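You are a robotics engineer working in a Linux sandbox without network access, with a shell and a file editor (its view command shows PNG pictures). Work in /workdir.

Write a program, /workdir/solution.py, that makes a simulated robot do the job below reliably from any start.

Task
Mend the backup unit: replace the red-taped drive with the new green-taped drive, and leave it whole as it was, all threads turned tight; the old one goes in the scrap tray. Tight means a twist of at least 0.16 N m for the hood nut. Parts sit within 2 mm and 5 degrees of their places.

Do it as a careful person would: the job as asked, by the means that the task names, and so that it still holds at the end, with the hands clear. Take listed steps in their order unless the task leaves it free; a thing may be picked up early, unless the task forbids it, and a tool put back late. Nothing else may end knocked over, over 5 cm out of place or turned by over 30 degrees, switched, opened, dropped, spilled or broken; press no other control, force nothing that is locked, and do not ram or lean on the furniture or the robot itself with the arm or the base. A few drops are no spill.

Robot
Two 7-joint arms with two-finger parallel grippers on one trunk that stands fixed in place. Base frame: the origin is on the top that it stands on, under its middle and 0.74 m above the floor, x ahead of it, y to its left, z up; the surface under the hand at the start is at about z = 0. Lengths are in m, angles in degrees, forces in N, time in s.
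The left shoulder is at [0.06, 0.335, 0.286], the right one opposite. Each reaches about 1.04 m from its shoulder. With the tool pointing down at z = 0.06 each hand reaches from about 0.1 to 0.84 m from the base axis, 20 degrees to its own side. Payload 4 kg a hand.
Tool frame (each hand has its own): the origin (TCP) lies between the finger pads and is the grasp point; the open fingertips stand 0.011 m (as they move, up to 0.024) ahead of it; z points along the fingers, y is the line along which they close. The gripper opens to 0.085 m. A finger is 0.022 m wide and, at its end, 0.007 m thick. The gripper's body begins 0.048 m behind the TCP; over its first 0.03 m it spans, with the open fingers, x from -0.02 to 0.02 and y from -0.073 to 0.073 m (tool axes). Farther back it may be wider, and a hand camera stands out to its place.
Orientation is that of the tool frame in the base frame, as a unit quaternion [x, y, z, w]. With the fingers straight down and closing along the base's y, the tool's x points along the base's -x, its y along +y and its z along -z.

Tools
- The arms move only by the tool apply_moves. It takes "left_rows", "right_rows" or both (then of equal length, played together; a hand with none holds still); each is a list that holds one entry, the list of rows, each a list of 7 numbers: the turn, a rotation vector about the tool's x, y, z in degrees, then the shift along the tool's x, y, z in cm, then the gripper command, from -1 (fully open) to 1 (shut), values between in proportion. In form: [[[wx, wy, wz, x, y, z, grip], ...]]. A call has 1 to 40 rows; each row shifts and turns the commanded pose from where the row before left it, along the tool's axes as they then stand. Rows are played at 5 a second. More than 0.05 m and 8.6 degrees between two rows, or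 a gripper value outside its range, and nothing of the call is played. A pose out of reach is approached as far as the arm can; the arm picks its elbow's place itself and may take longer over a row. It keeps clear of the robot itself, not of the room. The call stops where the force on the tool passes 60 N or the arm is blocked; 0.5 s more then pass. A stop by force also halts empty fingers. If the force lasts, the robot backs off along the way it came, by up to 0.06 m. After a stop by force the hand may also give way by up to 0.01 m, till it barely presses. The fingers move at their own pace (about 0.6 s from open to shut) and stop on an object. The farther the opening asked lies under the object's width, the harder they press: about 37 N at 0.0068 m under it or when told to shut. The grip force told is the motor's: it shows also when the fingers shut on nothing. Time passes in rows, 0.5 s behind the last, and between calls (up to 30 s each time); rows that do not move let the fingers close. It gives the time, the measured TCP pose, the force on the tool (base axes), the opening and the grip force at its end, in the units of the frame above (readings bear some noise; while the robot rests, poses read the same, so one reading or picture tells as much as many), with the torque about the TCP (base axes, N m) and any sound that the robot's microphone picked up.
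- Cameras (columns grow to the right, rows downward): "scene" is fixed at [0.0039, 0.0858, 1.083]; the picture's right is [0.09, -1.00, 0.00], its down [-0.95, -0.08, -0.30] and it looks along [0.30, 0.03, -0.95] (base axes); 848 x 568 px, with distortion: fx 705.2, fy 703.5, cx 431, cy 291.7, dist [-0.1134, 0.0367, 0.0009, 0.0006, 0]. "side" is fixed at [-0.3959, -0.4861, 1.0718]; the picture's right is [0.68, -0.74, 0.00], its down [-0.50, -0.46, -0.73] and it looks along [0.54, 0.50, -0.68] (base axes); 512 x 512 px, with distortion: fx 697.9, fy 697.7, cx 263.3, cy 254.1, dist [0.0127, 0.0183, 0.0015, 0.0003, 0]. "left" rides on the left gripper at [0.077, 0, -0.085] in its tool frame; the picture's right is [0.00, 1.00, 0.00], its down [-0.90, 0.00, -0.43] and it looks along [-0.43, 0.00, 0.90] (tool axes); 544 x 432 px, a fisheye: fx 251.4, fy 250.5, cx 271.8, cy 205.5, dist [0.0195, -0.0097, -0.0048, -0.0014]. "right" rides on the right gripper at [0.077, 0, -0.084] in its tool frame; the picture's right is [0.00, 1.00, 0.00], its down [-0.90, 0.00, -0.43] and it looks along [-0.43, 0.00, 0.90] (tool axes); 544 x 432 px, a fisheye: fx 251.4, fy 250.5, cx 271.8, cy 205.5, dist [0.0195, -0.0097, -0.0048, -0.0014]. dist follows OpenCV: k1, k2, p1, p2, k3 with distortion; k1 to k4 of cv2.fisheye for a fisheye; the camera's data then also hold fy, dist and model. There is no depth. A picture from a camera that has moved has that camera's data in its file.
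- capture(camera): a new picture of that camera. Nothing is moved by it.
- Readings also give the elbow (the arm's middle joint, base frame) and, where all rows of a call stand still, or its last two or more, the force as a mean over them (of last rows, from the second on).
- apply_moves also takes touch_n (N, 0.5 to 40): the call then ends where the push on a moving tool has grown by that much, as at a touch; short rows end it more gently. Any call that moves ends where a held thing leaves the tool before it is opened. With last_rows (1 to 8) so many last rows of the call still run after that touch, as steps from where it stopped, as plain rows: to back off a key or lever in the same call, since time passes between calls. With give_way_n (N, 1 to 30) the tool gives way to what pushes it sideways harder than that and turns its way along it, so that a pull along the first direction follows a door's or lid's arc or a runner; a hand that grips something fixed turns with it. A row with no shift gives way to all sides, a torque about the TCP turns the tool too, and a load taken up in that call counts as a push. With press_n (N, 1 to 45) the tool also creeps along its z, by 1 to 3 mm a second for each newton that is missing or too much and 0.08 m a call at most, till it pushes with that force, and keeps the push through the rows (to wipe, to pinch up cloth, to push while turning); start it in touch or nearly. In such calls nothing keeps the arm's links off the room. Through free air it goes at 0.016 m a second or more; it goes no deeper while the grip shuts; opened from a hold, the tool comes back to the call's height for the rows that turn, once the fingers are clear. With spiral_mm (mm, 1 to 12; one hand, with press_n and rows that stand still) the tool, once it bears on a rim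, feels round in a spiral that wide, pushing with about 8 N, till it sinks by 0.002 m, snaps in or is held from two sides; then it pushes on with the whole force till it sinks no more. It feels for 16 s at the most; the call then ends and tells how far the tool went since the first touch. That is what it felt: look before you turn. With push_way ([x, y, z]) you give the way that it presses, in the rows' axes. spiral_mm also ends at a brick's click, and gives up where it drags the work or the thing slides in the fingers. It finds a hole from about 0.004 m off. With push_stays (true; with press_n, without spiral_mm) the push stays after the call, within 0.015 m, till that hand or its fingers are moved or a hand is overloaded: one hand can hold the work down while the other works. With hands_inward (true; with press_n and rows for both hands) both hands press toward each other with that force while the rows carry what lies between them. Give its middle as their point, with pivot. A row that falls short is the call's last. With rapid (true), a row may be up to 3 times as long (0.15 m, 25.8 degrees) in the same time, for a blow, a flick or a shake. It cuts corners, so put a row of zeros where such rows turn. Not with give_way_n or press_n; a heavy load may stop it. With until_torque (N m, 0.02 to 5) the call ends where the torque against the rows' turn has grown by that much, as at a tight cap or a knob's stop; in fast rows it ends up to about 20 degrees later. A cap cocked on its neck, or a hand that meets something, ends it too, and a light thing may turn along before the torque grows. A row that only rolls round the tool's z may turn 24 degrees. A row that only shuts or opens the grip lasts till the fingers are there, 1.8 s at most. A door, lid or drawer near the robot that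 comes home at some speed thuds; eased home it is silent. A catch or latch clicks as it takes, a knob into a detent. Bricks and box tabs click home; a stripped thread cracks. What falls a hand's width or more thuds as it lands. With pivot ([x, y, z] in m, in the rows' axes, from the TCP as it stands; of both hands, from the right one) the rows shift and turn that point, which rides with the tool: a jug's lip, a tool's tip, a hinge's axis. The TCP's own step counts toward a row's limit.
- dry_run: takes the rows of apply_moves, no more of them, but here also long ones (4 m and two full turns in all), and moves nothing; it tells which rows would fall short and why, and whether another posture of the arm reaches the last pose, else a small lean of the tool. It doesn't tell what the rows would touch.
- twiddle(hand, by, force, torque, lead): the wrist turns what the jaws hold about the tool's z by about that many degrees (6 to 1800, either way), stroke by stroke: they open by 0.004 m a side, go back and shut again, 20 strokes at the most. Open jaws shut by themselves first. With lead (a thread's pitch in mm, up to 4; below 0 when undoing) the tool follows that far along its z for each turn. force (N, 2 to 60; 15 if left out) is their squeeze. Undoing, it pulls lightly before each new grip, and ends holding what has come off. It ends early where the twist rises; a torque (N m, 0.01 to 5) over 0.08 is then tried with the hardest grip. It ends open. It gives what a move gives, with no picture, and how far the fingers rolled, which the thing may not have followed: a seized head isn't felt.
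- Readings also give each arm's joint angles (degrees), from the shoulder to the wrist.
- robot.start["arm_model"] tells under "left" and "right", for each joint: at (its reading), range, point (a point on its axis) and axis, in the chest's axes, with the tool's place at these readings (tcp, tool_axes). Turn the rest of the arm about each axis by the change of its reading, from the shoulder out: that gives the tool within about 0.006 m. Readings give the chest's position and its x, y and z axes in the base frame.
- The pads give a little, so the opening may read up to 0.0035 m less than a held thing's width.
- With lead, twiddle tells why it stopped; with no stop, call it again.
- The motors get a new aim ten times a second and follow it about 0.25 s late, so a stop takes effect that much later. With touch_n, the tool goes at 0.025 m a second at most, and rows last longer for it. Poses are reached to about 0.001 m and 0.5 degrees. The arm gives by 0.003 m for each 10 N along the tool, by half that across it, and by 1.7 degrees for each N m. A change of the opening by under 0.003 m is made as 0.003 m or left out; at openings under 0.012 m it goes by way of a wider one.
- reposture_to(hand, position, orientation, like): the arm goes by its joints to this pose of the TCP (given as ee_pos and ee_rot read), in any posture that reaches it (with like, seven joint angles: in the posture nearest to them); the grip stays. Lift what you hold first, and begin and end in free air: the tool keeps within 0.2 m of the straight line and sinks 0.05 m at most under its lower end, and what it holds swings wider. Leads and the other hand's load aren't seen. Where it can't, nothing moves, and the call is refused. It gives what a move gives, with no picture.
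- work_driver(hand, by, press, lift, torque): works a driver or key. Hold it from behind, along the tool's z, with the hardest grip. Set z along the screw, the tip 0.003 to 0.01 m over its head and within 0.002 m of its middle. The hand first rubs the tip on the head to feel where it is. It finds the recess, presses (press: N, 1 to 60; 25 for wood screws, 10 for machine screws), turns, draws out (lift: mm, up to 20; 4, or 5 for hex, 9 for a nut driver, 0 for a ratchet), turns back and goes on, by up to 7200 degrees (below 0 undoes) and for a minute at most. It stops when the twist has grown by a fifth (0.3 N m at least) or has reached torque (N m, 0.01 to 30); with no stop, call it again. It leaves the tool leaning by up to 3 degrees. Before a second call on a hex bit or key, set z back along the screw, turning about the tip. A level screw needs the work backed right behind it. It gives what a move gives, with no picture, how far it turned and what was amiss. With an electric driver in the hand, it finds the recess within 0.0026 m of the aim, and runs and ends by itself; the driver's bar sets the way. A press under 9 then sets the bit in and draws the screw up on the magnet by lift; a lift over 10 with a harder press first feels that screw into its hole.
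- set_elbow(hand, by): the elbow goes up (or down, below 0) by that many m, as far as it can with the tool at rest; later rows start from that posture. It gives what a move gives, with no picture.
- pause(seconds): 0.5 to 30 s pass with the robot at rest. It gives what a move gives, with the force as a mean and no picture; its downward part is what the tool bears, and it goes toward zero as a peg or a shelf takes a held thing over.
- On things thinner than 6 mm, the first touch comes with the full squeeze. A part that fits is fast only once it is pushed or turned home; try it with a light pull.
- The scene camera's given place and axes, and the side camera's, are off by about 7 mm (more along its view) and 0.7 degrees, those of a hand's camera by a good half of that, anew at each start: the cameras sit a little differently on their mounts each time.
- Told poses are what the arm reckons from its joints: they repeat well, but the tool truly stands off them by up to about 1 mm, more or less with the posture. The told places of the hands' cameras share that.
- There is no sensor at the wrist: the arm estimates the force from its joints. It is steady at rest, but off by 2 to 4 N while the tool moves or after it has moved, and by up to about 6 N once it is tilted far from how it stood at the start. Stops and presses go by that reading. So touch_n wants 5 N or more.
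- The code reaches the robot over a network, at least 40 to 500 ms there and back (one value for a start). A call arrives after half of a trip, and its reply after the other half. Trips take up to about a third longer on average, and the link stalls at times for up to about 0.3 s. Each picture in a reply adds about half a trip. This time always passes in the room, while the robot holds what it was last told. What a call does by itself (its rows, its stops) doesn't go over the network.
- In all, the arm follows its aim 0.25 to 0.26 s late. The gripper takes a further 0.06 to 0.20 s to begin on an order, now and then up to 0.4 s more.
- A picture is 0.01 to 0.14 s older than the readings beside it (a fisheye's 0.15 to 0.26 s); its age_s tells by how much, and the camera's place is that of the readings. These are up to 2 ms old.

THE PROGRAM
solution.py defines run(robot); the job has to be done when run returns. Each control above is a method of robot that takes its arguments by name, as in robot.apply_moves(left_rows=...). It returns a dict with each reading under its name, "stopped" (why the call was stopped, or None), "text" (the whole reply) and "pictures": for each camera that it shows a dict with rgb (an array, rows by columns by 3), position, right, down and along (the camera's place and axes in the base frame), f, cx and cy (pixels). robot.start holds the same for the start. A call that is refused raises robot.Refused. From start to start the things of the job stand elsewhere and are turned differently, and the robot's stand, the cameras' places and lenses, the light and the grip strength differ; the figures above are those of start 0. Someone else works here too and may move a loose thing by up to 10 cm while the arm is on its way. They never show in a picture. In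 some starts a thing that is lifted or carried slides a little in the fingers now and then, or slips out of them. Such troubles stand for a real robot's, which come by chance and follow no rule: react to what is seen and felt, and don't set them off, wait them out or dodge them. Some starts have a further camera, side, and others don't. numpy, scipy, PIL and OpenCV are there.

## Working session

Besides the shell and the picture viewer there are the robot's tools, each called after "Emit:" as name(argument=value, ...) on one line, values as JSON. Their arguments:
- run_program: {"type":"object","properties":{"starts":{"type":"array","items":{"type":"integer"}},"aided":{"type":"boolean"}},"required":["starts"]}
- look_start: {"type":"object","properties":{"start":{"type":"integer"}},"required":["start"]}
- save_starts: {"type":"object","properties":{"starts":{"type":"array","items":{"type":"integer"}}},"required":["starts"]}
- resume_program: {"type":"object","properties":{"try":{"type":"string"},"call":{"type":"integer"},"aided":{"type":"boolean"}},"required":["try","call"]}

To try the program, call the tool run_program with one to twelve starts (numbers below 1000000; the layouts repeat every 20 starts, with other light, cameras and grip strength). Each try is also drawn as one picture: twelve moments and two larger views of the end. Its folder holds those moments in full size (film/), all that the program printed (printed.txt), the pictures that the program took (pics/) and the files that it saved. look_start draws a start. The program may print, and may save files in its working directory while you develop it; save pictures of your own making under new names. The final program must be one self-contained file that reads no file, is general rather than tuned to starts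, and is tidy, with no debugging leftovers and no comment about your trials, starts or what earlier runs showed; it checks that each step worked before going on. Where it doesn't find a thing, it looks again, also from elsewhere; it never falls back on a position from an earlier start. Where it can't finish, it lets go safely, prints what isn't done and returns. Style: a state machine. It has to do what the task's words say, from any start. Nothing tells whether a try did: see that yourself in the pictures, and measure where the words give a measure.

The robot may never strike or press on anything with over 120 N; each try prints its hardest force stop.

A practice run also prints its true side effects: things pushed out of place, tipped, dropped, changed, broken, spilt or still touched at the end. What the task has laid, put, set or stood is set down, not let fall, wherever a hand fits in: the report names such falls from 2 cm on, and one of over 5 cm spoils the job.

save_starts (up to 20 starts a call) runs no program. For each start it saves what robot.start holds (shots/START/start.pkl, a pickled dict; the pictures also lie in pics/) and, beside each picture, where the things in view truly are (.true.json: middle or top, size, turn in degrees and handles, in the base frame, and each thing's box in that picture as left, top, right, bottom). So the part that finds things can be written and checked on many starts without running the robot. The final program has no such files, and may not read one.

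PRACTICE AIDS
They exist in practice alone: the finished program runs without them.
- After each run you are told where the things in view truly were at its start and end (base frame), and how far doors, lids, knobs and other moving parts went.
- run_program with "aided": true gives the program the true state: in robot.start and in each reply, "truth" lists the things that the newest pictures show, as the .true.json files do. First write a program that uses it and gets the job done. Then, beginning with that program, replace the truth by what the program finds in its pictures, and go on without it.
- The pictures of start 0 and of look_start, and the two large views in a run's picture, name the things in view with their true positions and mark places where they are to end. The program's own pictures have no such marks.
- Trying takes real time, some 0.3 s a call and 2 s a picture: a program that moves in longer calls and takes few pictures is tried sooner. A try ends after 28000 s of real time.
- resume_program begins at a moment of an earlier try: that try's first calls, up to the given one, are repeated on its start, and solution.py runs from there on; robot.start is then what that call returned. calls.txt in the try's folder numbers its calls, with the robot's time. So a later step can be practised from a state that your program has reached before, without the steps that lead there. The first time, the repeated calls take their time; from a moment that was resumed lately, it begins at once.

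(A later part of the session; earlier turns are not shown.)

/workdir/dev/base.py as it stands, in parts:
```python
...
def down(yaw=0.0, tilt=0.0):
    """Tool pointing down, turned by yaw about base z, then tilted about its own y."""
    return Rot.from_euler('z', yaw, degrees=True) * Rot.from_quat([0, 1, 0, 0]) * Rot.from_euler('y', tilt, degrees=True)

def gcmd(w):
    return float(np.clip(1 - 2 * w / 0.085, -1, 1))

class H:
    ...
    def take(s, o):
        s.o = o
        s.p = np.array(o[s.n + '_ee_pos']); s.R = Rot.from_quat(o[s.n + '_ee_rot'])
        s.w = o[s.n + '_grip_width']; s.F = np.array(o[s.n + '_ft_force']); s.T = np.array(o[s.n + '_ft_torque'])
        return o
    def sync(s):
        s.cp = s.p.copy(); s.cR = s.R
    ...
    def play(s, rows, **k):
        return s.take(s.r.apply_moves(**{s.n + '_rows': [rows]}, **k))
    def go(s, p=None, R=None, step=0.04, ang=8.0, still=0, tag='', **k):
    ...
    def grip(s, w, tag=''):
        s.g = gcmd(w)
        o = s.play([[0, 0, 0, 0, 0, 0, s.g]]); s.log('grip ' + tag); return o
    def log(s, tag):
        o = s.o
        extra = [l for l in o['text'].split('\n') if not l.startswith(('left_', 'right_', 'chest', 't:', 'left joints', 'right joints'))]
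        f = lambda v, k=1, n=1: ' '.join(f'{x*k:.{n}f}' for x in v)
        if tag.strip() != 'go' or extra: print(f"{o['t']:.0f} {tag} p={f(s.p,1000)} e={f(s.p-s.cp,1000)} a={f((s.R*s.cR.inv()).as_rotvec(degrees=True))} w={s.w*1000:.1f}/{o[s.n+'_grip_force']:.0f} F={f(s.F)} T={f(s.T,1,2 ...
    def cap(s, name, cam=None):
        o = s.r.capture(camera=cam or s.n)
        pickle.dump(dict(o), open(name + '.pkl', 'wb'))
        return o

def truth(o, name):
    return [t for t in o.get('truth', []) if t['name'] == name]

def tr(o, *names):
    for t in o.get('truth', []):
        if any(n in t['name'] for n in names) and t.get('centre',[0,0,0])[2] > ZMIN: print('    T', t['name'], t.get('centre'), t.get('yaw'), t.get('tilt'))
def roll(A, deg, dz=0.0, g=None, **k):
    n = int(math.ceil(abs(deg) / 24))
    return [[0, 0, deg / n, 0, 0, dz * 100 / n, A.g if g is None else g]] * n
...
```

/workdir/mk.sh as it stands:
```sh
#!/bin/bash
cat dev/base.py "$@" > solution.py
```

```bash
cd /workdir; cat > dev/e8.py <<'E'
def run(robot):
    A = H(robot, 'right', 1.0); c = np.array([0.29, 0.15])
    A.go([c[0], c[1], 0.135], down(-90), step=0.003, touch_n=8, tag='bar down'); A.grip(0.04); tr(A.cap('b'), 'bar')
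    A.go([c[0], c[1], 0.2], down(-90)); A.go([0.42, 0.151, 0.2]); A.go([0.42, 0.151, 0.11]); A.go([0.42, 0.151, 0.084], step=0.01); A.grip(0); tr(A.cap('h0'), 'black')
    A.go([0.42, 0.151, 0.245]); A.go([c[0], c[1], 0.245]); tr(A.cap('h1'), 'black'); A.go([c[0], c[1], 0.19], step=0.01, tag='down'); tr(A.cap('h2'), 'black')
    for d in [(0, 0), (0, 1), (0, 2), (0,-1), (0, -2), (1, 0), (2, 0), (-1, 0), (-2, 0)]:
        p = np.array([c[0]+d[0]/1000, c[1]+d[1]/1000, 0.182])
        A.go(p, down(-90)); A.go([p[0], p[1], 0.165], step=0.003, touch_n=6, tag=f'try {d}')
        if d == (0, 2): A.cap('h3')
        A.go(p, down(-90), step=0.01)
    A.go([c[0]+0.002, c[1]+0.002, 0.178]); A.go([c[0]+0.002, c[1]+0.002, 0.155], step=0.003, touch_n=6, tag='off')
    A.play([[0,0,0,0,0,0,1]]*3, press_n=10, spiral_mm=4); A.log('spiral'); print(A.o['text'][-500:]); A.sync(); tr(A.cap('h4'), 'black')
    A.grip(0.04); A.go([c[0], c[1], 0.21], down(-90)); tr(A.cap('h5'), 'black', 'case')
    A.go([0.432, -0.129, 0.21]); A.go([0.432, -0.129, 0.06]); A.go([0.432, -0.129, 0.034], step=0.01); A.grip(0); tr(A.cap('n0'), 'nut')
    A.go([0.432, -0.129, 0.2]); A.go([c[0], c[1]+0.066, 0.2]); tr(A.cap('n1'), 'nut')
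    for d in [(0, 0), (0, 1), (0, 2), (0,-1), (0, -2), (1, 0), (2, 0), (-1, 0), (-2, 0), (3, 0), (0, 0)]:
        p = np.array([c[0]+d[0]/1000, c[1]+0.066+d[1]/1000, 0.177])
        A.go(p, down(-90)); A.go([p[0], p[1], 0.155], step=0.002, touch_n=6, tag=f'try {d}')
        if d != (0, 0): A.go(p, down(-90), step=0.01)
    tr(A.cap('n2'), 'nut')
E
./mk.sh dev/e8.py
```

```text
(no output)
```

Emit:
resume_program(try="007_start0", call=227, aided=true)

```text
start 0: the program ran to its end; ended at 636 s after 89 calls; force stops 0; side effects: bu nut is still touched; picture: runs/009_start0/film.png
truly, at the start (base frame, m): black hood middle [0.29, 0.15, 0.123], turned -90.0 degrees; green-taped drive middle [0.325, 0.0, 0.058], turned -90.0 degrees; hood nut middle [0.29, 0.216, 0.141], turned -90.0 degrees; hood nut middle [0.29, 0.084, 0.141], turned -90.0 degrees; scrap top [0.325, -0.135, 0.012], turned -90.0 degrees; rumpled work t-shirt middle [0.592, -0.057, 0.044], its own corners (two of the hem, then the upper outer ends) [[0.498, -0.065, 0.003], [0.602, -0.039, 0.002], [0.511, -0.186, 0.012], [0.523, 0.002, 0.001]], the middle of its top edge [0.702, -0.089, 0.005], 12% lying open; drive leaflet middle [0.624, 0.362, 0.133], turned -93.0 degrees; backup unit case middle [0.29, 0.15, 0.077], turned -90.0 degrees; teal work board middle [0.345, 0.15, 0.019], turned -90.0 degrees; scrap tray middle [0.325, -0.135, 0.026], turned -90.0 degrees
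truly, at the end (base frame, m): clamp bar middle [0.289, 0.15, 0.125], turned -90.0 degrees; black hood middle [0.29, 0.15, 0.123], turned -90.0 degrees; blue-taped drive middle [0.29, 0.195, 0.07], turned -90.0 degrees; blue-taped drive middle [0.29, 0.165, 0.07], turned -90.0 degrees; blue-taped drive middle [0.29, 0.105, 0.07], turned -90.0 degrees; green-taped drive middle [0.29, 0.135, 0.07], turned -90.0 degrees; hood nut middle [0.29, 0.216, 0.146], turned 112.0 degrees; hood nut middle [0.43, -0.179, 0.016], turned -124.0 degrees; red-taped drive middle [0.325, -0.134, 0.017], turned 65.0 degrees; scrap top [0.325, -0.135, 0.012], turned -90.0 degrees; backup unit case middle [0.29, 0.15, 0.077], turned -90.0 degrees; teal work board middle [0.345, 0.15, 0.019], turned -90.0 degrees; drive leaflet middle [0.624, 0.362, 0.133], turned -93.0 degrees; scrap tray middle [0.325, -0.135, 0.026], turned -90.0 degrees; rumpled work t-shirt middle [0.592, -0.057, 0.044], its own corners (two of the hem, then the upper outer ends) [[0.498, -0.065, 0.003], [0.602, -0.039, 0.002], [0.511, -0.186, 0.012], [0.523, 0.002, 0.001]], the middle of its top edge [0.702, -0.089, 0.005], 12% lying open
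stopped in row 10 (right hand): the force on the tool changed by as much as was asked; the commanded pose now 
596 go try (0, 1) p=289.7 216.5 163.8 e=-0.3 -0.5 8.8 a=0.2 -0.1 0.2 w=20.8/37 F=0.7 -0.7 -0.1 T=0.28 0.01 0.07 stopped in row 11 (right hand): the force on the tool changed by as much as was asked; the commanded pose now 
600 go try (0, 2) p=289.5 218.0 170.3 e=-0.5 0.0 15.3 a=-0.3 0.3 -0.4 w=20.8/37 F=0.8 -1.9 0.7 T=0.17 0.08 0.23 stopped in row 6 (right hand): the force on the tool changed by as much as was asked; the commanded pose now l
605 go try (0, -1) p=289.8 216.3 164.0 e=-0.2 1.3 9.0 a=0.1 -0.1 0.1 w=20.8/37 F=2.0 1.7 0.3 T=0.19 0.20 0.23 stopped in row 10 (right hand): the force on the tool changed by as much as was asked; the commanded pose now 
609 go try (0, -2) p=290.4 213.0 170.4 e=0.4 -1.0 15.4 a=-0.1 -0.2 0.1 w=20.8/37 F=0.9 -1.7 0.8 T=0.14 0.11 0.30 stopped in row 6 (right hand): the force on the tool changed by as much as was asked; the commanded pose now l
614 go try (1, 0) p=290.2 216.5 163.5 e=-0.8 0.5 8.5 a=-0.1 0.2 0.2 w=20.8/36 F=0.4 -0.3 2.0 T=0.14 0.10 0.18 stopped in row 10 (right hand): the force on the tool changed by as much as was asked; the commanded pose now 
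618 go try (2, 0) p=292.6 215.0 170.7 e=0.6 -1.0 15.7 a=-0.1 -0.2 -0.4 w=20.8/36 F=1.9 -0.5 0.5 T=-0.04 0.26 0.12 stopped in row 7 (right hand): the force on the tool changed by as much as was asked; the commanded pose now l
622 go try (-1, 0) p=289.9 216.4 163.6 e=0.9 0.4 8.6 a=0.3 0.3 0.2 w=20.8/37 F=3.0 -0.2 0.6 T=0.03 0.27 0.13 stopped in row 8 (right hand): the force on the tool changed by as much as was asked; the commanded pose now l
626 go try (-2, 0) p=287.1 215.7 170.7 e=-0.9 -0.3 15.7 a=-0.2 -0.0 0.2 w=20.8/37 F=1.5 -0.2 0.9 T=0.01 0.20 0.22 stopped in row 7 (right hand): the force on the tool changed by as much as was asked; the commanded pose now l
630 go try (3, 0) p=292.9 216.3 170.5 e=-0.1 0.3 15.5 a=-0.2 -0.0 0.2 w=20.8/36 F=1.0 -0.5 0.8 T=0.03 0.14 0.02 stopped in row 6 (right hand): the force on the tool changed by as much as was asked; the commanded pose now l
635 go try (0, 0) p=289.8 216.3 163.8 e=-0.2 0.3 8.8 a=0.2 0.1 -0.3 w=20.8/37 F=0.8 0.2 1.1 T=0.17 0.00 0.24 stopped in row 10 (right hand): the force on the tool changed by as much as was asked; the commanded pose now 
    T hood nut [0.29, 0.216, 0.146] [0.023, 0.023, 0.016] 112.0 0 [0.138, 0.154]
    T hood nut [0.43, -0.179, 0.016] [0.023, 0.023, 0.016] -124.0 0 [0.008, 0.024]
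```

```bash
cd /workdir; R=$(ls -d runs/* | tail -1); echo $R; head -38 $R/printed.txt | cut -c1-120; tail -1 $R/calls.txt
```

```text
runs/009_start0
518 go bar down p=290.3 150.3 145.1 e=0.3 0.3 10.1 a=-0.2 -0.0 -0.2 w=24.0/36 F=1.4 -0.6 1.1 T=0.00 0.22 0.36 stopped in
519 grip  p=290.3 150.2 145.1 e=0.0 -0.1 0.0 a=0.0 0.0 0.0 w=40.0/0 F=1.4 -0.5 1.0 T=-0.01 0.25 0.27 
    T clamp bar [0.29, 0.15, 0.125] [0.146, 0.024, 0.01] -90.0 0 [0.12, 0.13]
526 grip  p=419.5 150.4 83.8 e=-0.5 -0.6 -0.2 a=0.2 0.1 -0.0 w=16.0/37 F=0.6 -1.4 2.0 T=0.10 0.22 0.26 
    T black hood [0.419, 0.151, 0.045] [0.156, 0.092, 0.074] -90.0 0 [0.008, 0.082]
    T black hood [0.289, 0.15, 0.206] [0.156, 0.092, 0.074] -90.0 0 [0.169, 0.243]
532 go down p=289.3 149.3 189.2 e=-0.7 -0.7 -0.8 a=0.1 0.1 -0.0 w=15.6/37 F=0.5 -0.4 -0.4 T=0.04 0.10 0.24 
    T black hood [0.289, 0.149, 0.151] [0.156, 0.092, 0.074] -90.0 0 [0.114, 0.188]
536 go try (0, 0) p=290.2 149.5 164.9 e=0.2 -0.5 -0.1 a=0.1 0.1 -0.2 w=15.6/37 F=1.4 0.4 -0.2 T=-0.10 -0.01 0.36 
539 go try (0, 1) p=289.3 151.0 176.2 e=-0.7 0.0 11.2 a=0.4 -0.1 0.5 w=15.6/36 F=0.8 -1.0 -0.8 T=0.18 0.07 0.11 stopped 
543 go try (0, 2) p=290.9 151.5 176.1 e=0.9 -0.5 11.1 a=-0.2 -0.1 -0.0 w=15.6/37 F=0.0 -0.4 -1.3 T=0.00 -0.01 0.02 stopp
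547 go try (0, -1) p=290.1 149.7 164.6 e=0.1 0.7 -0.4 a=-0.2 -0.0 -0.2 w=15.6/36 F=3.9 -0.3 -0.9 T=0.20 0.16 0.33 
551 go try (0, -2) p=289.3 147.9 176.9 e=-0.7 -0.1 11.9 a=-0.2 0.2 -0.2 w=15.6/36 F=0.9 -0.2 -0.2 T=0.16 0.16 0.20 stopp
555 go try (1, 0) p=290.8 149.9 164.8 e=-0.2 -0.1 -0.2 a=0.0 -0.2 0.2 w=15.6/37 F=0.6 -0.6 -0.6 T=0.12 0.22 0.17 
558 go try (2, 0) p=291.9 150.0 176.5 e=-0.1 0.0 11.5 a=0.0 -0.2 0.2 w=15.6/37 F=0.7 -0.5 -0.7 T=-0.05 0.17 0.20 stopped
562 go try (-1, 0) p=290.0 149.9 176.0 e=1.0 -0.1 11.0 a=0.1 0.4 -0.4 w=15.6/37 F=2.1 -0.6 -1.8 T=0.02 0.29 0.07 stopped
566 go try (-2, 0) p=287.6 149.8 177.1 e=-0.4 -0.2 12.1 a=0.3 -0.3 0.2 w=15.6/37 F=1.0 -0.1 -0.6 T=0.07 0.23 0.16 stoppe
569 go off p=291.5 151.6 176.5 e=-0.5 -0.4 21.5 a=-0.2 0.2 0.2 w=15.6/37 F=0.3 -0.7 -1.4 T=0.13 0.13 0.09 stopped in row
572 spiral p=291.3 150.8 161.7 e=-0.2 -0.8 -14.8 a=0.9 -0.2 -0.2 w=15.6/37 F=1.0 -0.5 -0.2 T=-0.05 0.17 0.24 the right t
h: 0.0156
right_grip_force: 36.7
right_joint angles: [63.1, 37.1, -1.6, 81.4, 0.8, 60.8, 25.3]
right_elbow: [0.1798, -0.1059, 0.6211]
right joints allow a turn about the tool's z of: [240.0, -190.0]
the right tool went since the first touch: [-0.0008, -0.0006, -0.0141]
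chest position: [0.0001, 0.0001, 0.2859]
chest axes: [[1.0, 0.0, 0.0], [0.0, 1.0, 0.0], [0.0, 0.0, 1.0]]
stopped in row 3 (right hand): it sank and bears again, or is held from two sides; the commanded pose is now the measure
    T black hood [0.291, 0.151, 0.123] [0.156, 0.092, 0.074] -90.0 0 [0.086, 0.16]
574 grip  p=291.3 151.0 161.7 e=0.0 0.2 0.0 a=0.2 -0.0 0.1 w=40.0/0 F=1.4 0.0 1.2 T=-0.14 0.22 0.27 
    T black hood [0.291, 0.151, 0.123] [0.156, 0.092, 0.074] -90.0 0 [0.086, 0.16]
    T backup unit case [0.291, 0.15, 0.077] [0.156, 0.092, 0.137] -90.0 0 [0.008, 0.145]
583 grip  p=432.1 -128.9 33.8 e=0.1 0.1 -0.2 a=0.2 0.0 0.2 w=20.8/37 F=0.6 -0.5 -0.4 T=-0.16 0.25 0.18 
    T hood nut [0.432, -0.129, 0.016] [0.023, 0.023, 0.016] 113.0 1 [0.008, 0.024]
    T hood nut [0.43, -0.179, 0.016] [0.023, 0.023, 0.016] -124.0 0 [0.008, 0.024]
    T hood nut [0.289, 0.216, 0.182] [0.023, 0.023, 0.016] 113.0 1 [0.174, 0.19]
    T hood nut [0.43, -0.179, 0.016] [0.023, 0.023, 0.016] -124.0 0 [0.008, 0.024]
592 go try (0, 0) p=290.2 216.4 163.7 e=0.2 0.4 8.7 a=0.2 -0.2 0.2 w=20.8/37 F=2.4 -0.6 1.1 T=0.13 0.14 0.27 stopped in 
316 635.4 s capture
```

```bash
cd /workdir; cat > dev/e9.py <<'E'
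def run(robot):
    A = H(robot, 'right', 1.0); c = np.array([0.29, 0.15])
    o = A.take(robot.twiddle(hand='right', by=360, force=20, lead=0.8, torque=0.3)); A.log('tw'); tr(A.cap('a'), 'nut'); A.sync()
    gs, go = gcmd(0.0), gcmd(0.034)
    A.g = go
    A.play([[0,0,0,0,0,0,go]] + roll(A, -120, 0, go))
    for i in range(10):
        A.play([[0,0,0,0,0,0,gs]])
        o = A.play(roll(A, 240, 0.0008*240/360, gs), until_torque=0.25); A.log('turn')
        print('   yaw', (A.R*down(-90).inv()).as_rotvec(degrees=True)[2].round(1))
        if o['stopped']: break
        o = A.play([[0,0,0,0,0,0,go]] + roll(A, -240, 0, go))
        tr(A.cap('a'), 'nut')
    tr(A.cap('a'), 'nut'); A.sync(); A.g = gs
    o = A.take(robot.pause(seconds=1)); A.log('pause')
    A.grip(0.034); A.go(None, down(-90)); A.log('open')
    for tq in (0.2, 0.3, 0.45):
        o = A.take(robot.twiddle(hand='right', by=360, force=30, lead=0.8, torque=tq)); A.log('tw %s' % tq); print(o['text'].split('chest axes')[1][50:]); tr(A.cap('a'), 'nut'); A.sync()
    A.grip(0.0); A.log('shut')
    for i in range(12):
        A.play(roll(A, 3) + [[0,0,0,0,0,0,1]]*2); A.log('roll')
        if i % 4 == 3: tr(A.cap('a'), 'nut')
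E
sed -i "s/if any(n in t\['name'\] for n in names): print('    T', t\['name'\], t.get('centre'), t.get('size'), t.get('yaw'), t.get('tilt'), t.get('foot_top_z'))/if any(n in t['name'] for n in names) and t.get('centre',[0,0,0])[2] > ZMIN: print('    T', t['name'], t.get('centre'), t.get('yaw'), t.get('tilt'))/" dev/base.py; echo "ZMIN = 0.1" >> dev/base.py
./mk.sh dev/e9.py
```

```text
(no output)
```

Emit:
resume_program(try="009_start0", call=316, aided=true)

```text
start 0: the program ran to its end; ended at 862 s after 55 calls; force stops 0; side effects: bu hood is still touched; bu nut is still touched; picture: runs/010_start0/film.png
truly, at the start (base frame, m): black hood middle [0.29, 0.15, 0.123], turned -90.0 degrees; green-taped drive middle [0.325, 0.0, 0.058], turned -90.0 degrees; hood nut middle [0.29, 0.216, 0.141], turned -90.0 degrees; hood nut middle [0.29, 0.084, 0.141], turned -90.0 degrees; scrap top [0.325, -0.135, 0.012], turned -90.0 degrees; rumpled work t-shirt middle [0.592, -0.057, 0.044], its own corners (two of the hem, then the upper outer ends) [[0.498, -0.065, 0.003], [0.602, -0.039, 0.002], [0.511, -0.186, 0.012], [0.523, 0.002, 0.001]], the middle of its top edge [0.702, -0.089, 0.005], 12% lying open; drive leaflet middle [0.624, 0.362, 0.133], turned -93.0 degrees; backup unit case middle [0.29, 0.15, 0.077], turned -90.0 degrees; teal work board middle [0.345, 0.15, 0.019], turned -90.0 degrees; scrap tray middle [0.325, -0.135, 0.026], turned -90.0 degrees
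truly, at the end (base frame, m): clamp bar middle [0.29, 0.15, 0.125], turned -90.0 degrees; black hood middle [0.29, 0.15, 0.123], turned -91.0 degrees; blue-taped drive middle [0.29, 0.195, 0.07], turned -90.0 degrees; blue-taped drive middle [0.29, 0.165, 0.07], turned -90.0 degrees; blue-taped drive middle [0.29, 0.105, 0.07], turned -90.0 degrees; green-taped drive middle [0.29, 0.135, 0.07], turned -90.0 degrees; hood nut middle [0.29, 0.216, 0.141], turned -114.0 degrees; hood nut middle [0.43, -0.179, 0.016], turned -124.0 degrees; red-taped drive middle [0.325, -0.134, 0.017], turned 64.0 degrees; scrap top [0.325, -0.135, 0.012], turned -90.0 degrees; backup unit case middle [0.29, 0.15, 0.077], turned -90.0 degrees; teal work board middle [0.345, 0.15, 0.019], turned -90.0 degrees; drive leaflet middle [0.624, 0.362, 0.133], turned -93.0 degrees; scrap tray middle [0.325, -0.135, 0.026], turned -90.0 degrees; rumpled work t-shirt middle [0.592, -0.057, 0.044], its own corners (two of the hem, then the upper outer ends) [[0.498, -0.065, 0.003], [0.602, -0.039, 0.002], [0.511, -0.186, 0.012], [0.523, 0.002, 0.001]], the middle of its top edge [0.702, -0.089, 0.005], 12% lying open
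led: 261.0 | strokes: 5 | stopped: the twist at the wrist rose to the torque asked for
0]]
fingers rolled: 261.0
strokes: 5
stopped: the twist at the wrist rose to the torque asked for
    T hood nut [0.29, 0.217, 0.141] 96.0 0
789 tw 0.3 p=289.8 216.6 157.4 e=-0.7 -0.4 0.1 a=-0.0 0.1 -13.8 w=31.6/0 F=0.4 -0.8 0.0 T=0.14 -0.05 0.13 fingers rolled: 2.0 | strokes: 2 | stopped: the twist at the wrist rose to the torque asked for
0]]
fingers rolled: 2.0
strokes: 2
stopped: the twist at the wrist rose to the torque asked for
    T hood nut [0.29, 0.217, 0.141] 82.0 0
843 tw 0.45 p=289.9 216.2 157.4 e=0.1 -0.4 0.0 a=0.1 0.1 34.0 w=32.0/0 F=1.0 -1.0 0.4 T=0.11 0.08 0.07 fingers rolled: 311.0 | strokes: 6 | stopped: the twist at the wrist rose to the torque asked for
0]]
fingers rolled: 311.0
strokes: 6
stopped: the twist at the wrist rose to the torque asked for
    T hood nut [0.29, 0.217, 0.141] -105.0 0
845 grip  p=289.9 216.2 157.4 e=0.0 0.0 0.0 a=0.0 0.0 0.0 w=21.2/37 F=1.0 -1.5 0.5 T=0.30 0.09 0.17 
845 shut p=289.9 216.2 157.4 e=0.0 0.0 0.0 a=0.0 0.0 0.0 w=21.2/37 F=1.0 -1.5 0.5 T=0.30 0.09 0.17 
846 roll p=289.9 216.2 157.4 e=0.0 0.0 0.0 a=0.0 -0.1 -2.4 w=21.6/37 F=2.1 -0.3 0.9 T=0.14 0.25 0.50 
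848 roll p=289.8 216.2 157.3 e=-0.1 0.0 -0.1 a=-0.1 -0.0 -5.7 w=22.0/37 F=0.5 -0.2 0.1 T=-0.20 0.01 0.51 
849 roll p=289.8 216.2 157.0 e=-0.1 0.0 -0.4 a=0.0 -0.1 -9.0 w=22.0/36 F=1.4 0.7 1.3 T=-0.03 0.04 0.41 
850 roll p=290.0 216.4 157.0 e=0.1 0.2 -0.4 a=0.0 -0.1 -11.6 w=22.0/37 F=1.6 -1.5 -0.3 T=0.31 0.04 0.35 
    T hood nut [0.29, 0.217, 0.141] -107.0 0
852 roll p=290.2 216.5 157.0 e=0.3 0.3 -0.4 a=0.0 -0.1 -14.7 w=22.4/37 F=1.6 -0.7 1.3 T=0.13 0.02 0.38 
854 roll p=290.6 216.7 157.0 e=0.7 0.5 -0.4 a=0.0 -0.1 -17.8 w=22.4/37 F=3.6 0.2 -0.2 T=0.16 0.11 0.36 
855 roll p=290.8 216.8 157.0 e=0.9 0.6 -0.4 a=0.0 -0.1 -20.7 w=22.4/36 F=4.2 0.4 -0.4 T=0.17 0.12 0.30 
856 roll p=290.9 216.8 157.0 e=1.0 0.6 -0.4 a=-0.0 -0.3 -24.0 w=22.4/36 F=2.7 0.1 0.2 T=0.20 -0.02 0.19 
    T hood nut [0.29, 0.217, 0.141] -113.0 0
858 roll p=290.7 216.8 157.0 e=0.8 0.6 -0.4 a=0.0 -0.4 -26.9 w=22.4/37 F=3.6 -0.2 -0.2 T=0.16 0.13 0.23 
859 roll p=290.9 216.8 157.0 e=1.0 0.6 -0.4 a=0.0 -0.1 -29.9 w=22.4/37 F=3.6 -0.7 0.4 T=0.28 0.05 0.27 
860 roll p=291.1 217.0 156.9 e=1.2 0.8 -0.5 a=0.1 -0.3 -32.6 w=22.4/37 F=3.9 -0.4 -0.4 T=0.29 0.17 0.23 
862 roll p=291.5 217.0 156.9 e=1.6 0.8 -0.5 a=0.1 -0.2 -35.9 w=22.4/37 F=3.4 0.1 0.0 T=0.20 0.17 0.20 
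    T hood nut [0.29, 0.216, 0.141] -114.0 0
```

```bash
cd /workdir; R=$(ls -d runs/* | tail -1); echo $R; head -45 $R/printed.txt | sed 's/e=.* w=/w=/' | cut -c1-220; tail -1 $R/calls.txt
```

```text
runs/010_start0
658 tw p=290.0 216.3 163.0 w=32.0/0 F=0.8 -0.1 0.5 T=0.03 0.13 0.11 fingers rolled: 360.0 | strokes: 3
    T hood nut [0.29, 0.216, 0.145] 112.0 0
667 turn p=289.6 216.5 162.6 w=22.0/37 F=0.6 -1.5 -0.7 T=0.12 0.10 0.09 right hand out of reach, approached as far as the arm can: row 8 (row 8: joint 7 at its end (1 is at the shoul
   yaw 121.8
    T hood nut [0.29, 0.216, 0.145] -67.0 0
678 turn p=289.6 216.4 161.5 w=20.8/37 F=1.7 -0.9 0.7 T=-0.07 0.08 0.17 
   yaw 121.8
    T hood nut [0.29, 0.216, 0.144] 54.0 0
690 turn p=289.8 216.5 160.3 w=22.0/36 F=2.1 -1.4 -0.2 T=0.19 0.24 0.15 
   yaw 121.8
    T hood nut [0.29, 0.216, 0.144] 177.0 0
700 turn p=289.8 216.4 159.5 w=22.4/37 F=2.2 -2.8 0.7 T=0.23 0.05 0.03 
   yaw 121.6
    T hood nut [0.29, 0.216, 0.143] -64.0 0
710 turn p=289.7 216.5 158.9 w=20.8/37 F=0.8 -4.5 0.6 T=0.10 0.16 0.10 
   yaw 121.6
    T hood nut [0.29, 0.217, 0.143] 54.0 0
720 turn p=289.7 216.5 157.9 w=21.2/36 F=1.1 -2.5 2.5 T=0.06 0.05 -0.03 
   yaw 121.5
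    T hood nut [0.29, 0.217, 0.142] -173.0 0
729 turn p=289.6 216.7 157.4 w=22.0/37 F=0.4 -1.1 0.9 T=-0.08 0.01 0.13 stopped in row 6 (right hand): the torque grew by the amount asked; the commanded pose is now the measured one
   yaw -118.6
    T hood nut [0.29, 0.217, 0.142] 69.0 0
731 pause p=289.6 216.7 157.4 w=22.0/37 F=0.5 -1.4 0.1 T=-0.01 0.00 0.13 
732 grip  p=289.6 216.7 157.4 w=34.0/0 F=0.8 -1.4 -0.6 T=0.05 0.04 0.15 
736 open p=289.8 216.9 157.7 w=34.0/0 F=1.8 -0.7 0.6 T=0.19 0.15 0.08 
777 tw 0.2 p=290.5 217.0 157.3 w=31.6/0 F=1.2 -0.4 0.0 T=0.08 0.30 0.09 fingers rolled: 261.0 | strokes: 5 | stopped: the twist at the wrist rose to the torque asked for
0]]
fingers rolled: 261.0
strokes: 5
stopped: the twist at the wrist rose to the torque asked for
    T hood nut [0.29, 0.217, 0.141] 96.0 0
789 tw 0.3 p=289.8 216.6 157.4 w=31.6/0 F=0.4 -0.8 0.0 T=0.14 -0.05 0.13 fingers rolled: 2.0 | strokes: 2 | stopped: the twist at the wrist rose to the torque asked for
0]]
fingers rolled: 2.0
strokes: 2
stopped: the twist at the wrist rose to the torque asked for
    T hood nut [0.29, 0.217, 0.141] 82.0 0
843 tw 0.45 p=289.9 216.2 157.4 w=32.0/0 F=1.0 -1.0 0.4 T=0.11 0.08 0.07 fingers rolled: 311.0 | strokes: 6 | stopped: the twist at the wrist rose to the torque asked for
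0]]
fingers rolled: 311.0
strokes: 6
stopped: the twist at the wrist rose to the torque asked for
    T hood nut [0.29, 0.217, 0.141] -105.0 0
845 grip  p=289.9 216.2 157.4 w=21.2/37 F=1.0 -1.5 0.5 T=0.30 0.09 0.17 
371 862.1 s capture
```

```bash
cd /workdir; cat > dev/e10.py <<'E'
def run(robot):
    L = H(robot, 'left'); A = H(robot, 'right'); c = np.array([0.29, 0.15])
    L.go([0.38, 0.62, 0.40], down(0))
    n = [c[0], c[1]-0.066]
    A.go([n[0], n[1], 0.25], down(-90)); A.grip(0.034); A.go([n[0], n[1], 0.19]); A.go([n[0], n[1], 0.1595], step=0.01); A.cap('a')
    def ny(o): return [t for t in truth(o, 'hood nut') if t['centre'][1] < 0.15][0]['yaw']
    def sweep(step, n, tag):
        out = []
        for i in range(n):
            o = A.play(roll(A, step) + [[0,0,0,0,0,0,A.g]]*2)
            out.append(f"{(A.R*down(-90).inv()).as_rotvec(degrees=True)[2]:.0f}/{ny(o):.0f}/{A.T[2]:.2f}/{A.w*1000:.1f}" + ('!' + o['text'].split('heard')[1][:10] if 'heard' in o['text'] else ''))
        print(tag, ' '.join(out))
    sweep(4, 4, 'free cw'); sweep(-4, 4, 'free ccw')
    A.grip(0); sweep(-3, 14, 'loosen'); sweep(-10, 5, 'loosen'); sweep(10, 5, 'tighten'); sweep(3, 30, 'tighten'); sweep(-3, 16, 'loosen')
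E
./mk.sh dev/e10.py
```

```text
(no output)
```

Emit:
run_program(starts=[0], aided=true)

```text
start 0: the program ran to its end; ended at 115 s after 85 calls; force stops 0; side effects: bu nut is still touched; picture: runs/011_start0/film.png
truly, at the start (base frame, m): black hood middle [0.29, 0.15, 0.123], turned -90.0 degrees; green-taped drive middle [0.325, 0.0, 0.058], turned -90.0 degrees; hood nut middle [0.29, 0.216, 0.141], turned -90.0 degrees; hood nut middle [0.29, 0.084, 0.141], turned -90.0 degrees; scrap top [0.325, -0.135, 0.012], turned -90.0 degrees; rumpled work t-shirt middle [0.592, -0.057, 0.044], its own corners (two of the hem, then the upper outer ends) [[0.498, -0.065, 0.003], [0.602, -0.039, 0.002], [0.511, -0.186, 0.012], [0.523, 0.002, 0.001]], the middle of its top edge [0.702, -0.089, 0.005], 12% lying open; drive leaflet middle [0.624, 0.362, 0.133], turned -93.0 degrees; backup unit case middle [0.29, 0.15, 0.077], turned -90.0 degrees; teal work board middle [0.345, 0.15, 0.019], turned -90.0 degrees; scrap tray middle [0.325, -0.135, 0.026], turned -90.0 degrees
truly, at the end (base frame, m): black hood middle [0.29, 0.15, 0.123], turned -90.0 degrees; green-taped drive middle [0.325, 0.0, 0.058], turned -90.0 degrees; hood nut middle [0.29, 0.216, 0.141], turned -90.0 degrees; hood nut middle [0.29, 0.084, 0.141], turned -68.0 degrees; scrap top [0.325, -0.135, 0.012], turned -90.0 degrees; backup unit case middle [0.29, 0.15, 0.077], turned -90.0 degrees; teal work board middle [0.345, 0.15, 0.019], turned -90.0 degrees; scrap tray middle [0.325, -0.135, 0.026], turned -90.0 degrees; rumpled work t-shirt middle [0.592, -0.057, 0.044], its own corners (two of the hem, then the upper outer ends) [[0.498, -0.065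, 0.003], [0.602, -0.039, 0.002], [0.511, -0.186, 0.012], [0.523, 0.002, 0.001]], the middle of its top edge [0.702, -0.089, 0.005], 12% lying open; drive leaflet middle [0.624, 0.362, 0.133], turned -93.0 degrees
6 grip  p=290.3 83.6 250.0 e=0.3 -0.4 0.0 a=-0.1 -0.2 -0.2 w=34.4/0 F=0.5 -0.5 0.1 T=0.07 0.02 0.08 
free cw -4/-90/0.29/34.4 -8/-90/0.22/34.4 -12/-90/0.27/34.4 -16/-90/0.20/34.4
free ccw -12/-90/0.11/34.4 -8/-90/0.04/34.4 -4/-90/0.07/34.4 -0/-90/0.05/34.4
21 grip  p=289.9 83.6 159.9 e=-0.1 -0.4 0.4 a=-0.1 -0.1 -0.2 w=22.4/37 F=1.1 -0.6 0.6 T=0.03 0.30 0.05 
loosen 3/-87/-0.03/22.4 6/-84/-0.02/22.4 9/-81/0.00/22.4 12/-78/-0.03/22.4 15/-75/-0.05/22.4 18/-72/-0.01/22.4 21/-69/0.01/22.4 24/-66/0.03/22.4 27/-63/-0.04/22.4 30/-60/0.09/22.4 33/-57/0.01/22.4 36/-54/0.06/22.4 39/-51/0.07/22.4 42/-48/0.14/22.4
loosen 52/-38/0.06/22.4 62/-28/0.12/22.4 72/-18/0.02/22.4 82/-8/0.01/22.4 92/2/0.09/22.4
tighten 82/-8/0.12/22.4 72/-18/0.08/22.4 62/-28/0.07/22.4 52/-38/0.05/22.4 42/-48/0.00/22.4
tighten 39/-51/0.11/22.4 36/-54/0.07/22.4 33/-57/-0.10/22.4 30/-60/-0.10/22.4 27/-63/0.04/22.4 24/-66/0.02/22.4 21/-69/0.05/22.4 18/-72/0.00/22.4 15/-75/0.08/22.4 12/-78/0.05/22.4 9/-81/0.05/22.4 6/-84/0.12/22.4 3/-87/0.07/22.4 -0/-90/0.00/22.4 -3/-93/0.01/22.4 -6/-96/0.01/22.4 -9/-99/0.00/22.4 -12/-102/0.04/22.4 -15/-105/0.00/22.4 -18/-107/0.00/22.4 -21/-109/0.05/22.4 -24/-109/0.06/22.4 -27/-109/0.10/22.4 -30/-109/-0.03/22.0 -33/-109/0.11/22.0 -36/-109/0.10/21.6 -39/-109/0.18/21.2 -42/-110/0.20/20.8 -45/-112/0.07/20.8 -48/-115/0.10/20.8
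loosen -45/-113/-0.03/20.8 -42/-110/-0.09/20.8 -39/-107/0.01/20.8 -36/-103/0.01/20.8 -33/-101/-0.01/20.8 -30/-98/0.02/20.8 -27/-95/-0.05/20.8 -24/-92/-0.05/20.8 -21/-89/-0.01/20.8 -18/-86/0.01/20.8 -15/-83/0.06/20.8 -12/-80/0.08/20.8 -9/-77/0.11/20.8 -6/-74/0.04/20.8 -3/-71/0.01/20.8 -0/-68/0.05/20.8
```

```bash
cd /workdir; cat > dev/e11.py <<'E'
def run(robot):
    A = H(robot, 'right', 1.0); c = np.array([0.29, 0.15])
    A.cap('a')
    def ny(o): return [t for t in truth(o, 'hood nut') if t['centre'][1] < 0.15][0]['yaw']
    def tw(by, **k):
        t = A.o['t']
        o = A.take(robot.twiddle(hand='right', by=by, lead=0.8 if by > 0 else -0.8, **k)); A.sync()
        print(by, k, 'nut', ny(o), 'z', A.p[2], 'dt', round(o['t']-t), o['text'].split('chest axes')[1][54:].replace('\n', ' | '))
    tw(-130, force=37, torque=0.6)
    for tq in (0.08, 0.12, 0.16, 0.2, 0.25, 0.3, 0.4): tw(300, force=37, torque=tq)
    tw(-200, force=37, torque=0.8)
    tw(400, force=37, torque=0.35); tw(100, force=37, torque=0.35)
    tw(200, force=60, torque=1.0)
    tw(-200, force=60, torque=2.0)
    A.grip(0)
    for tq in (0.1, 0.16, 0.22, 0.3, 0.4):
        o = A.play([[0,0,6,0,0,0,1]]*(36 if tq == 0.1 else 10), until_torque=tq); print(tq, ny(o), A.w, A.T, o['stopped'])
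E
./mk.sh dev/e11.py
```

```text
(no output)
```

Emit:
resume_program(try="011_start0", call=85, aided=true)

```text
start 0: the program ran to its end; ended at 294 s after 20 calls; force stops 0; side effects: bu nut is still touched; picture: runs/012_start0/film.png
truly, at the start (base frame, m): black hood middle [0.29, 0.15, 0.123], turned -90.0 degrees; green-taped drive middle [0.325, 0.0, 0.058], turned -90.0 degrees; hood nut middle [0.29, 0.216, 0.141], turned -90.0 degrees; hood nut middle [0.29, 0.084, 0.141], turned -90.0 degrees; scrap top [0.325, -0.135, 0.012], turned -90.0 degrees; rumpled work t-shirt middle [0.592, -0.057, 0.044], its own corners (two of the hem, then the upper outer ends) [[0.498, -0.065, 0.003], [0.602, -0.039, 0.002], [0.511, -0.186, 0.012], [0.523, 0.002, 0.001]], the middle of its top edge [0.702, -0.089, 0.005], 12% lying open; drive leaflet middle [0.624, 0.362, 0.133], turned -93.0 degrees; backup unit case middle [0.29, 0.15, 0.077], turned -90.0 degrees; teal work board middle [0.345, 0.15, 0.019], turned -90.0 degrees; scrap tray middle [0.325, -0.135, 0.026], turned -90.0 degrees
truly, at the end (base frame, m): black hood middle [0.29, 0.15, 0.123], turned -90.0 degrees; green-taped drive middle [0.325, 0.0, 0.058], turned -90.0 degrees; hood nut middle [0.29, 0.216, 0.141], turned -90.0 degrees; hood nut middle [0.289, 0.084, 0.141], turned -129.0 degrees; scrap top [0.325, -0.135, 0.012], turned -90.0 degrees; backup unit case middle [0.29, 0.15, 0.077], turned -90.0 degrees; teal work board middle [0.345, 0.15, 0.019], turned -90.0 degrees; scrap tray middle [0.325, -0.135, 0.026], turned -90.0 degrees; rumpled work t-shirt middle [0.592, -0.057, 0.044], its own corners (two of the hem, then the upper outer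 ends) [[0.498, -0.065, 0.003], [0.602, -0.039, 0.002], [0.511, -0.186, 0.012], [0.523, 0.002, 0.001]], the middle of its top edge [0.702, -0.089, 0.005], 12% lying open; drive leaflet middle [0.624, 0.362, 0.133], turned -93.0 degrees
-93.0 z 0.1597 dt 17 fingers rolled: 144.0 | strokes: 3 | stopped: the twist at the wrist rose to the torque asked for
300 {'force': 37, 'torque': 0.12} nut -100.0 z 0.1598 dt 13 fingers rolled: 18.0 | strokes: 2 | stopped: the twist at the wrist rose to the torque asked for
300 {'force': 37, 'torque': 0.16} nut -107.0 z 0.1597 dt 12 fingers rolled: 2.0 | strokes: 2 | stopped: the twist at the wrist rose to the torque asked for
300 {'force': 37, 'torque': 0.2} nut -112.0 z 0.1596 dt 12 fingers rolled: 2.0 | strokes: 2 | stopped: the twist at the wrist rose to the torque asked for
300 {'force': 37, 'torque': 0.25} nut -119.0 z 0.1596 dt 12 fingers rolled: 2.0 | strokes: 2 | stopped: the twist at the wrist rose to the torque asked for
300 {'force': 37, 'torque': 0.3} nut -124.0 z 0.1595 dt 12 fingers rolled: 2.0 | strokes: 2 | stopped: the twist at the wrist rose to the torque asked for
300 {'force': 37, 'torque': 0.4} nut -131.0 z 0.1594 dt 12 fingers rolled: 2.0 | strokes: 2 | stopped: the twist at the wrist rose to the torque asked for
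-200 {'force': 37, 'torque': 0.8} nut 67.0 z 0.1598 dt 13 fingers rolled: -200.0 | strokes: 2
400 {'force': 37, 'torque': 0.35} nut -124.0 z 0.1592 dt 19 fingers rolled: 186.0 | strokes: 3 | stopped: the twist at the wrist rose to the torque asked for
100 {'force': 37, 'torque': 0.35} nut -129.0 z 0.1591 dt 12 fingers rolled: 2.0 | strokes: 2 | stopped: the twist at the wrist rose to the torque asked for
200 {'force': 60, 'torque': 1.0} nut -136.0 z 0.1589 dt 10 fingers rolled: 200.0 | strokes: 2
-200 {'force': 60, 'torque': 2.0} nut 49.0 z 0.1585 dt 13 fingers rolled: -200.0 | strokes: 2
283 grip  p=288.9 86.2 158.5 e=0.0 0.0 0.0 a=-0.0 0.2 0.0 w=20.8/37 F=1.4 -0.2 -0.3 T=-0.05 0.20 0.25 
0.1 -120.0 0.0208 [ 0.08  0.05 -0.19] stopped in row 30 (right hand): the torque grew by the amount asked; the commanded pose is now the measured one
0.16 -121.0 0.0208 [ 0.09  0.14 -0.17] stopped in row 2 (right hand): the torque grew by the amount asked; the commanded pose is now the measured one
0.22 -123.0 0.0208 [-0.03  0.38 -0.26] stopped in row 2 (right hand): the torque grew by the amount asked; the commanded pose is now the measured one
0.3 -126.0 0.0208 [ 0.28  0.12 -0.21] stopped in row 2 (right hand): the torque grew by the amount asked; the commanded pose is now the measured one
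0.4 -129.0 0.0208 [ 0.07  0.47 -0.15] stopped in row 3 (right hand): the torque grew by the amount asked; the commanded pose is now the measured one
```

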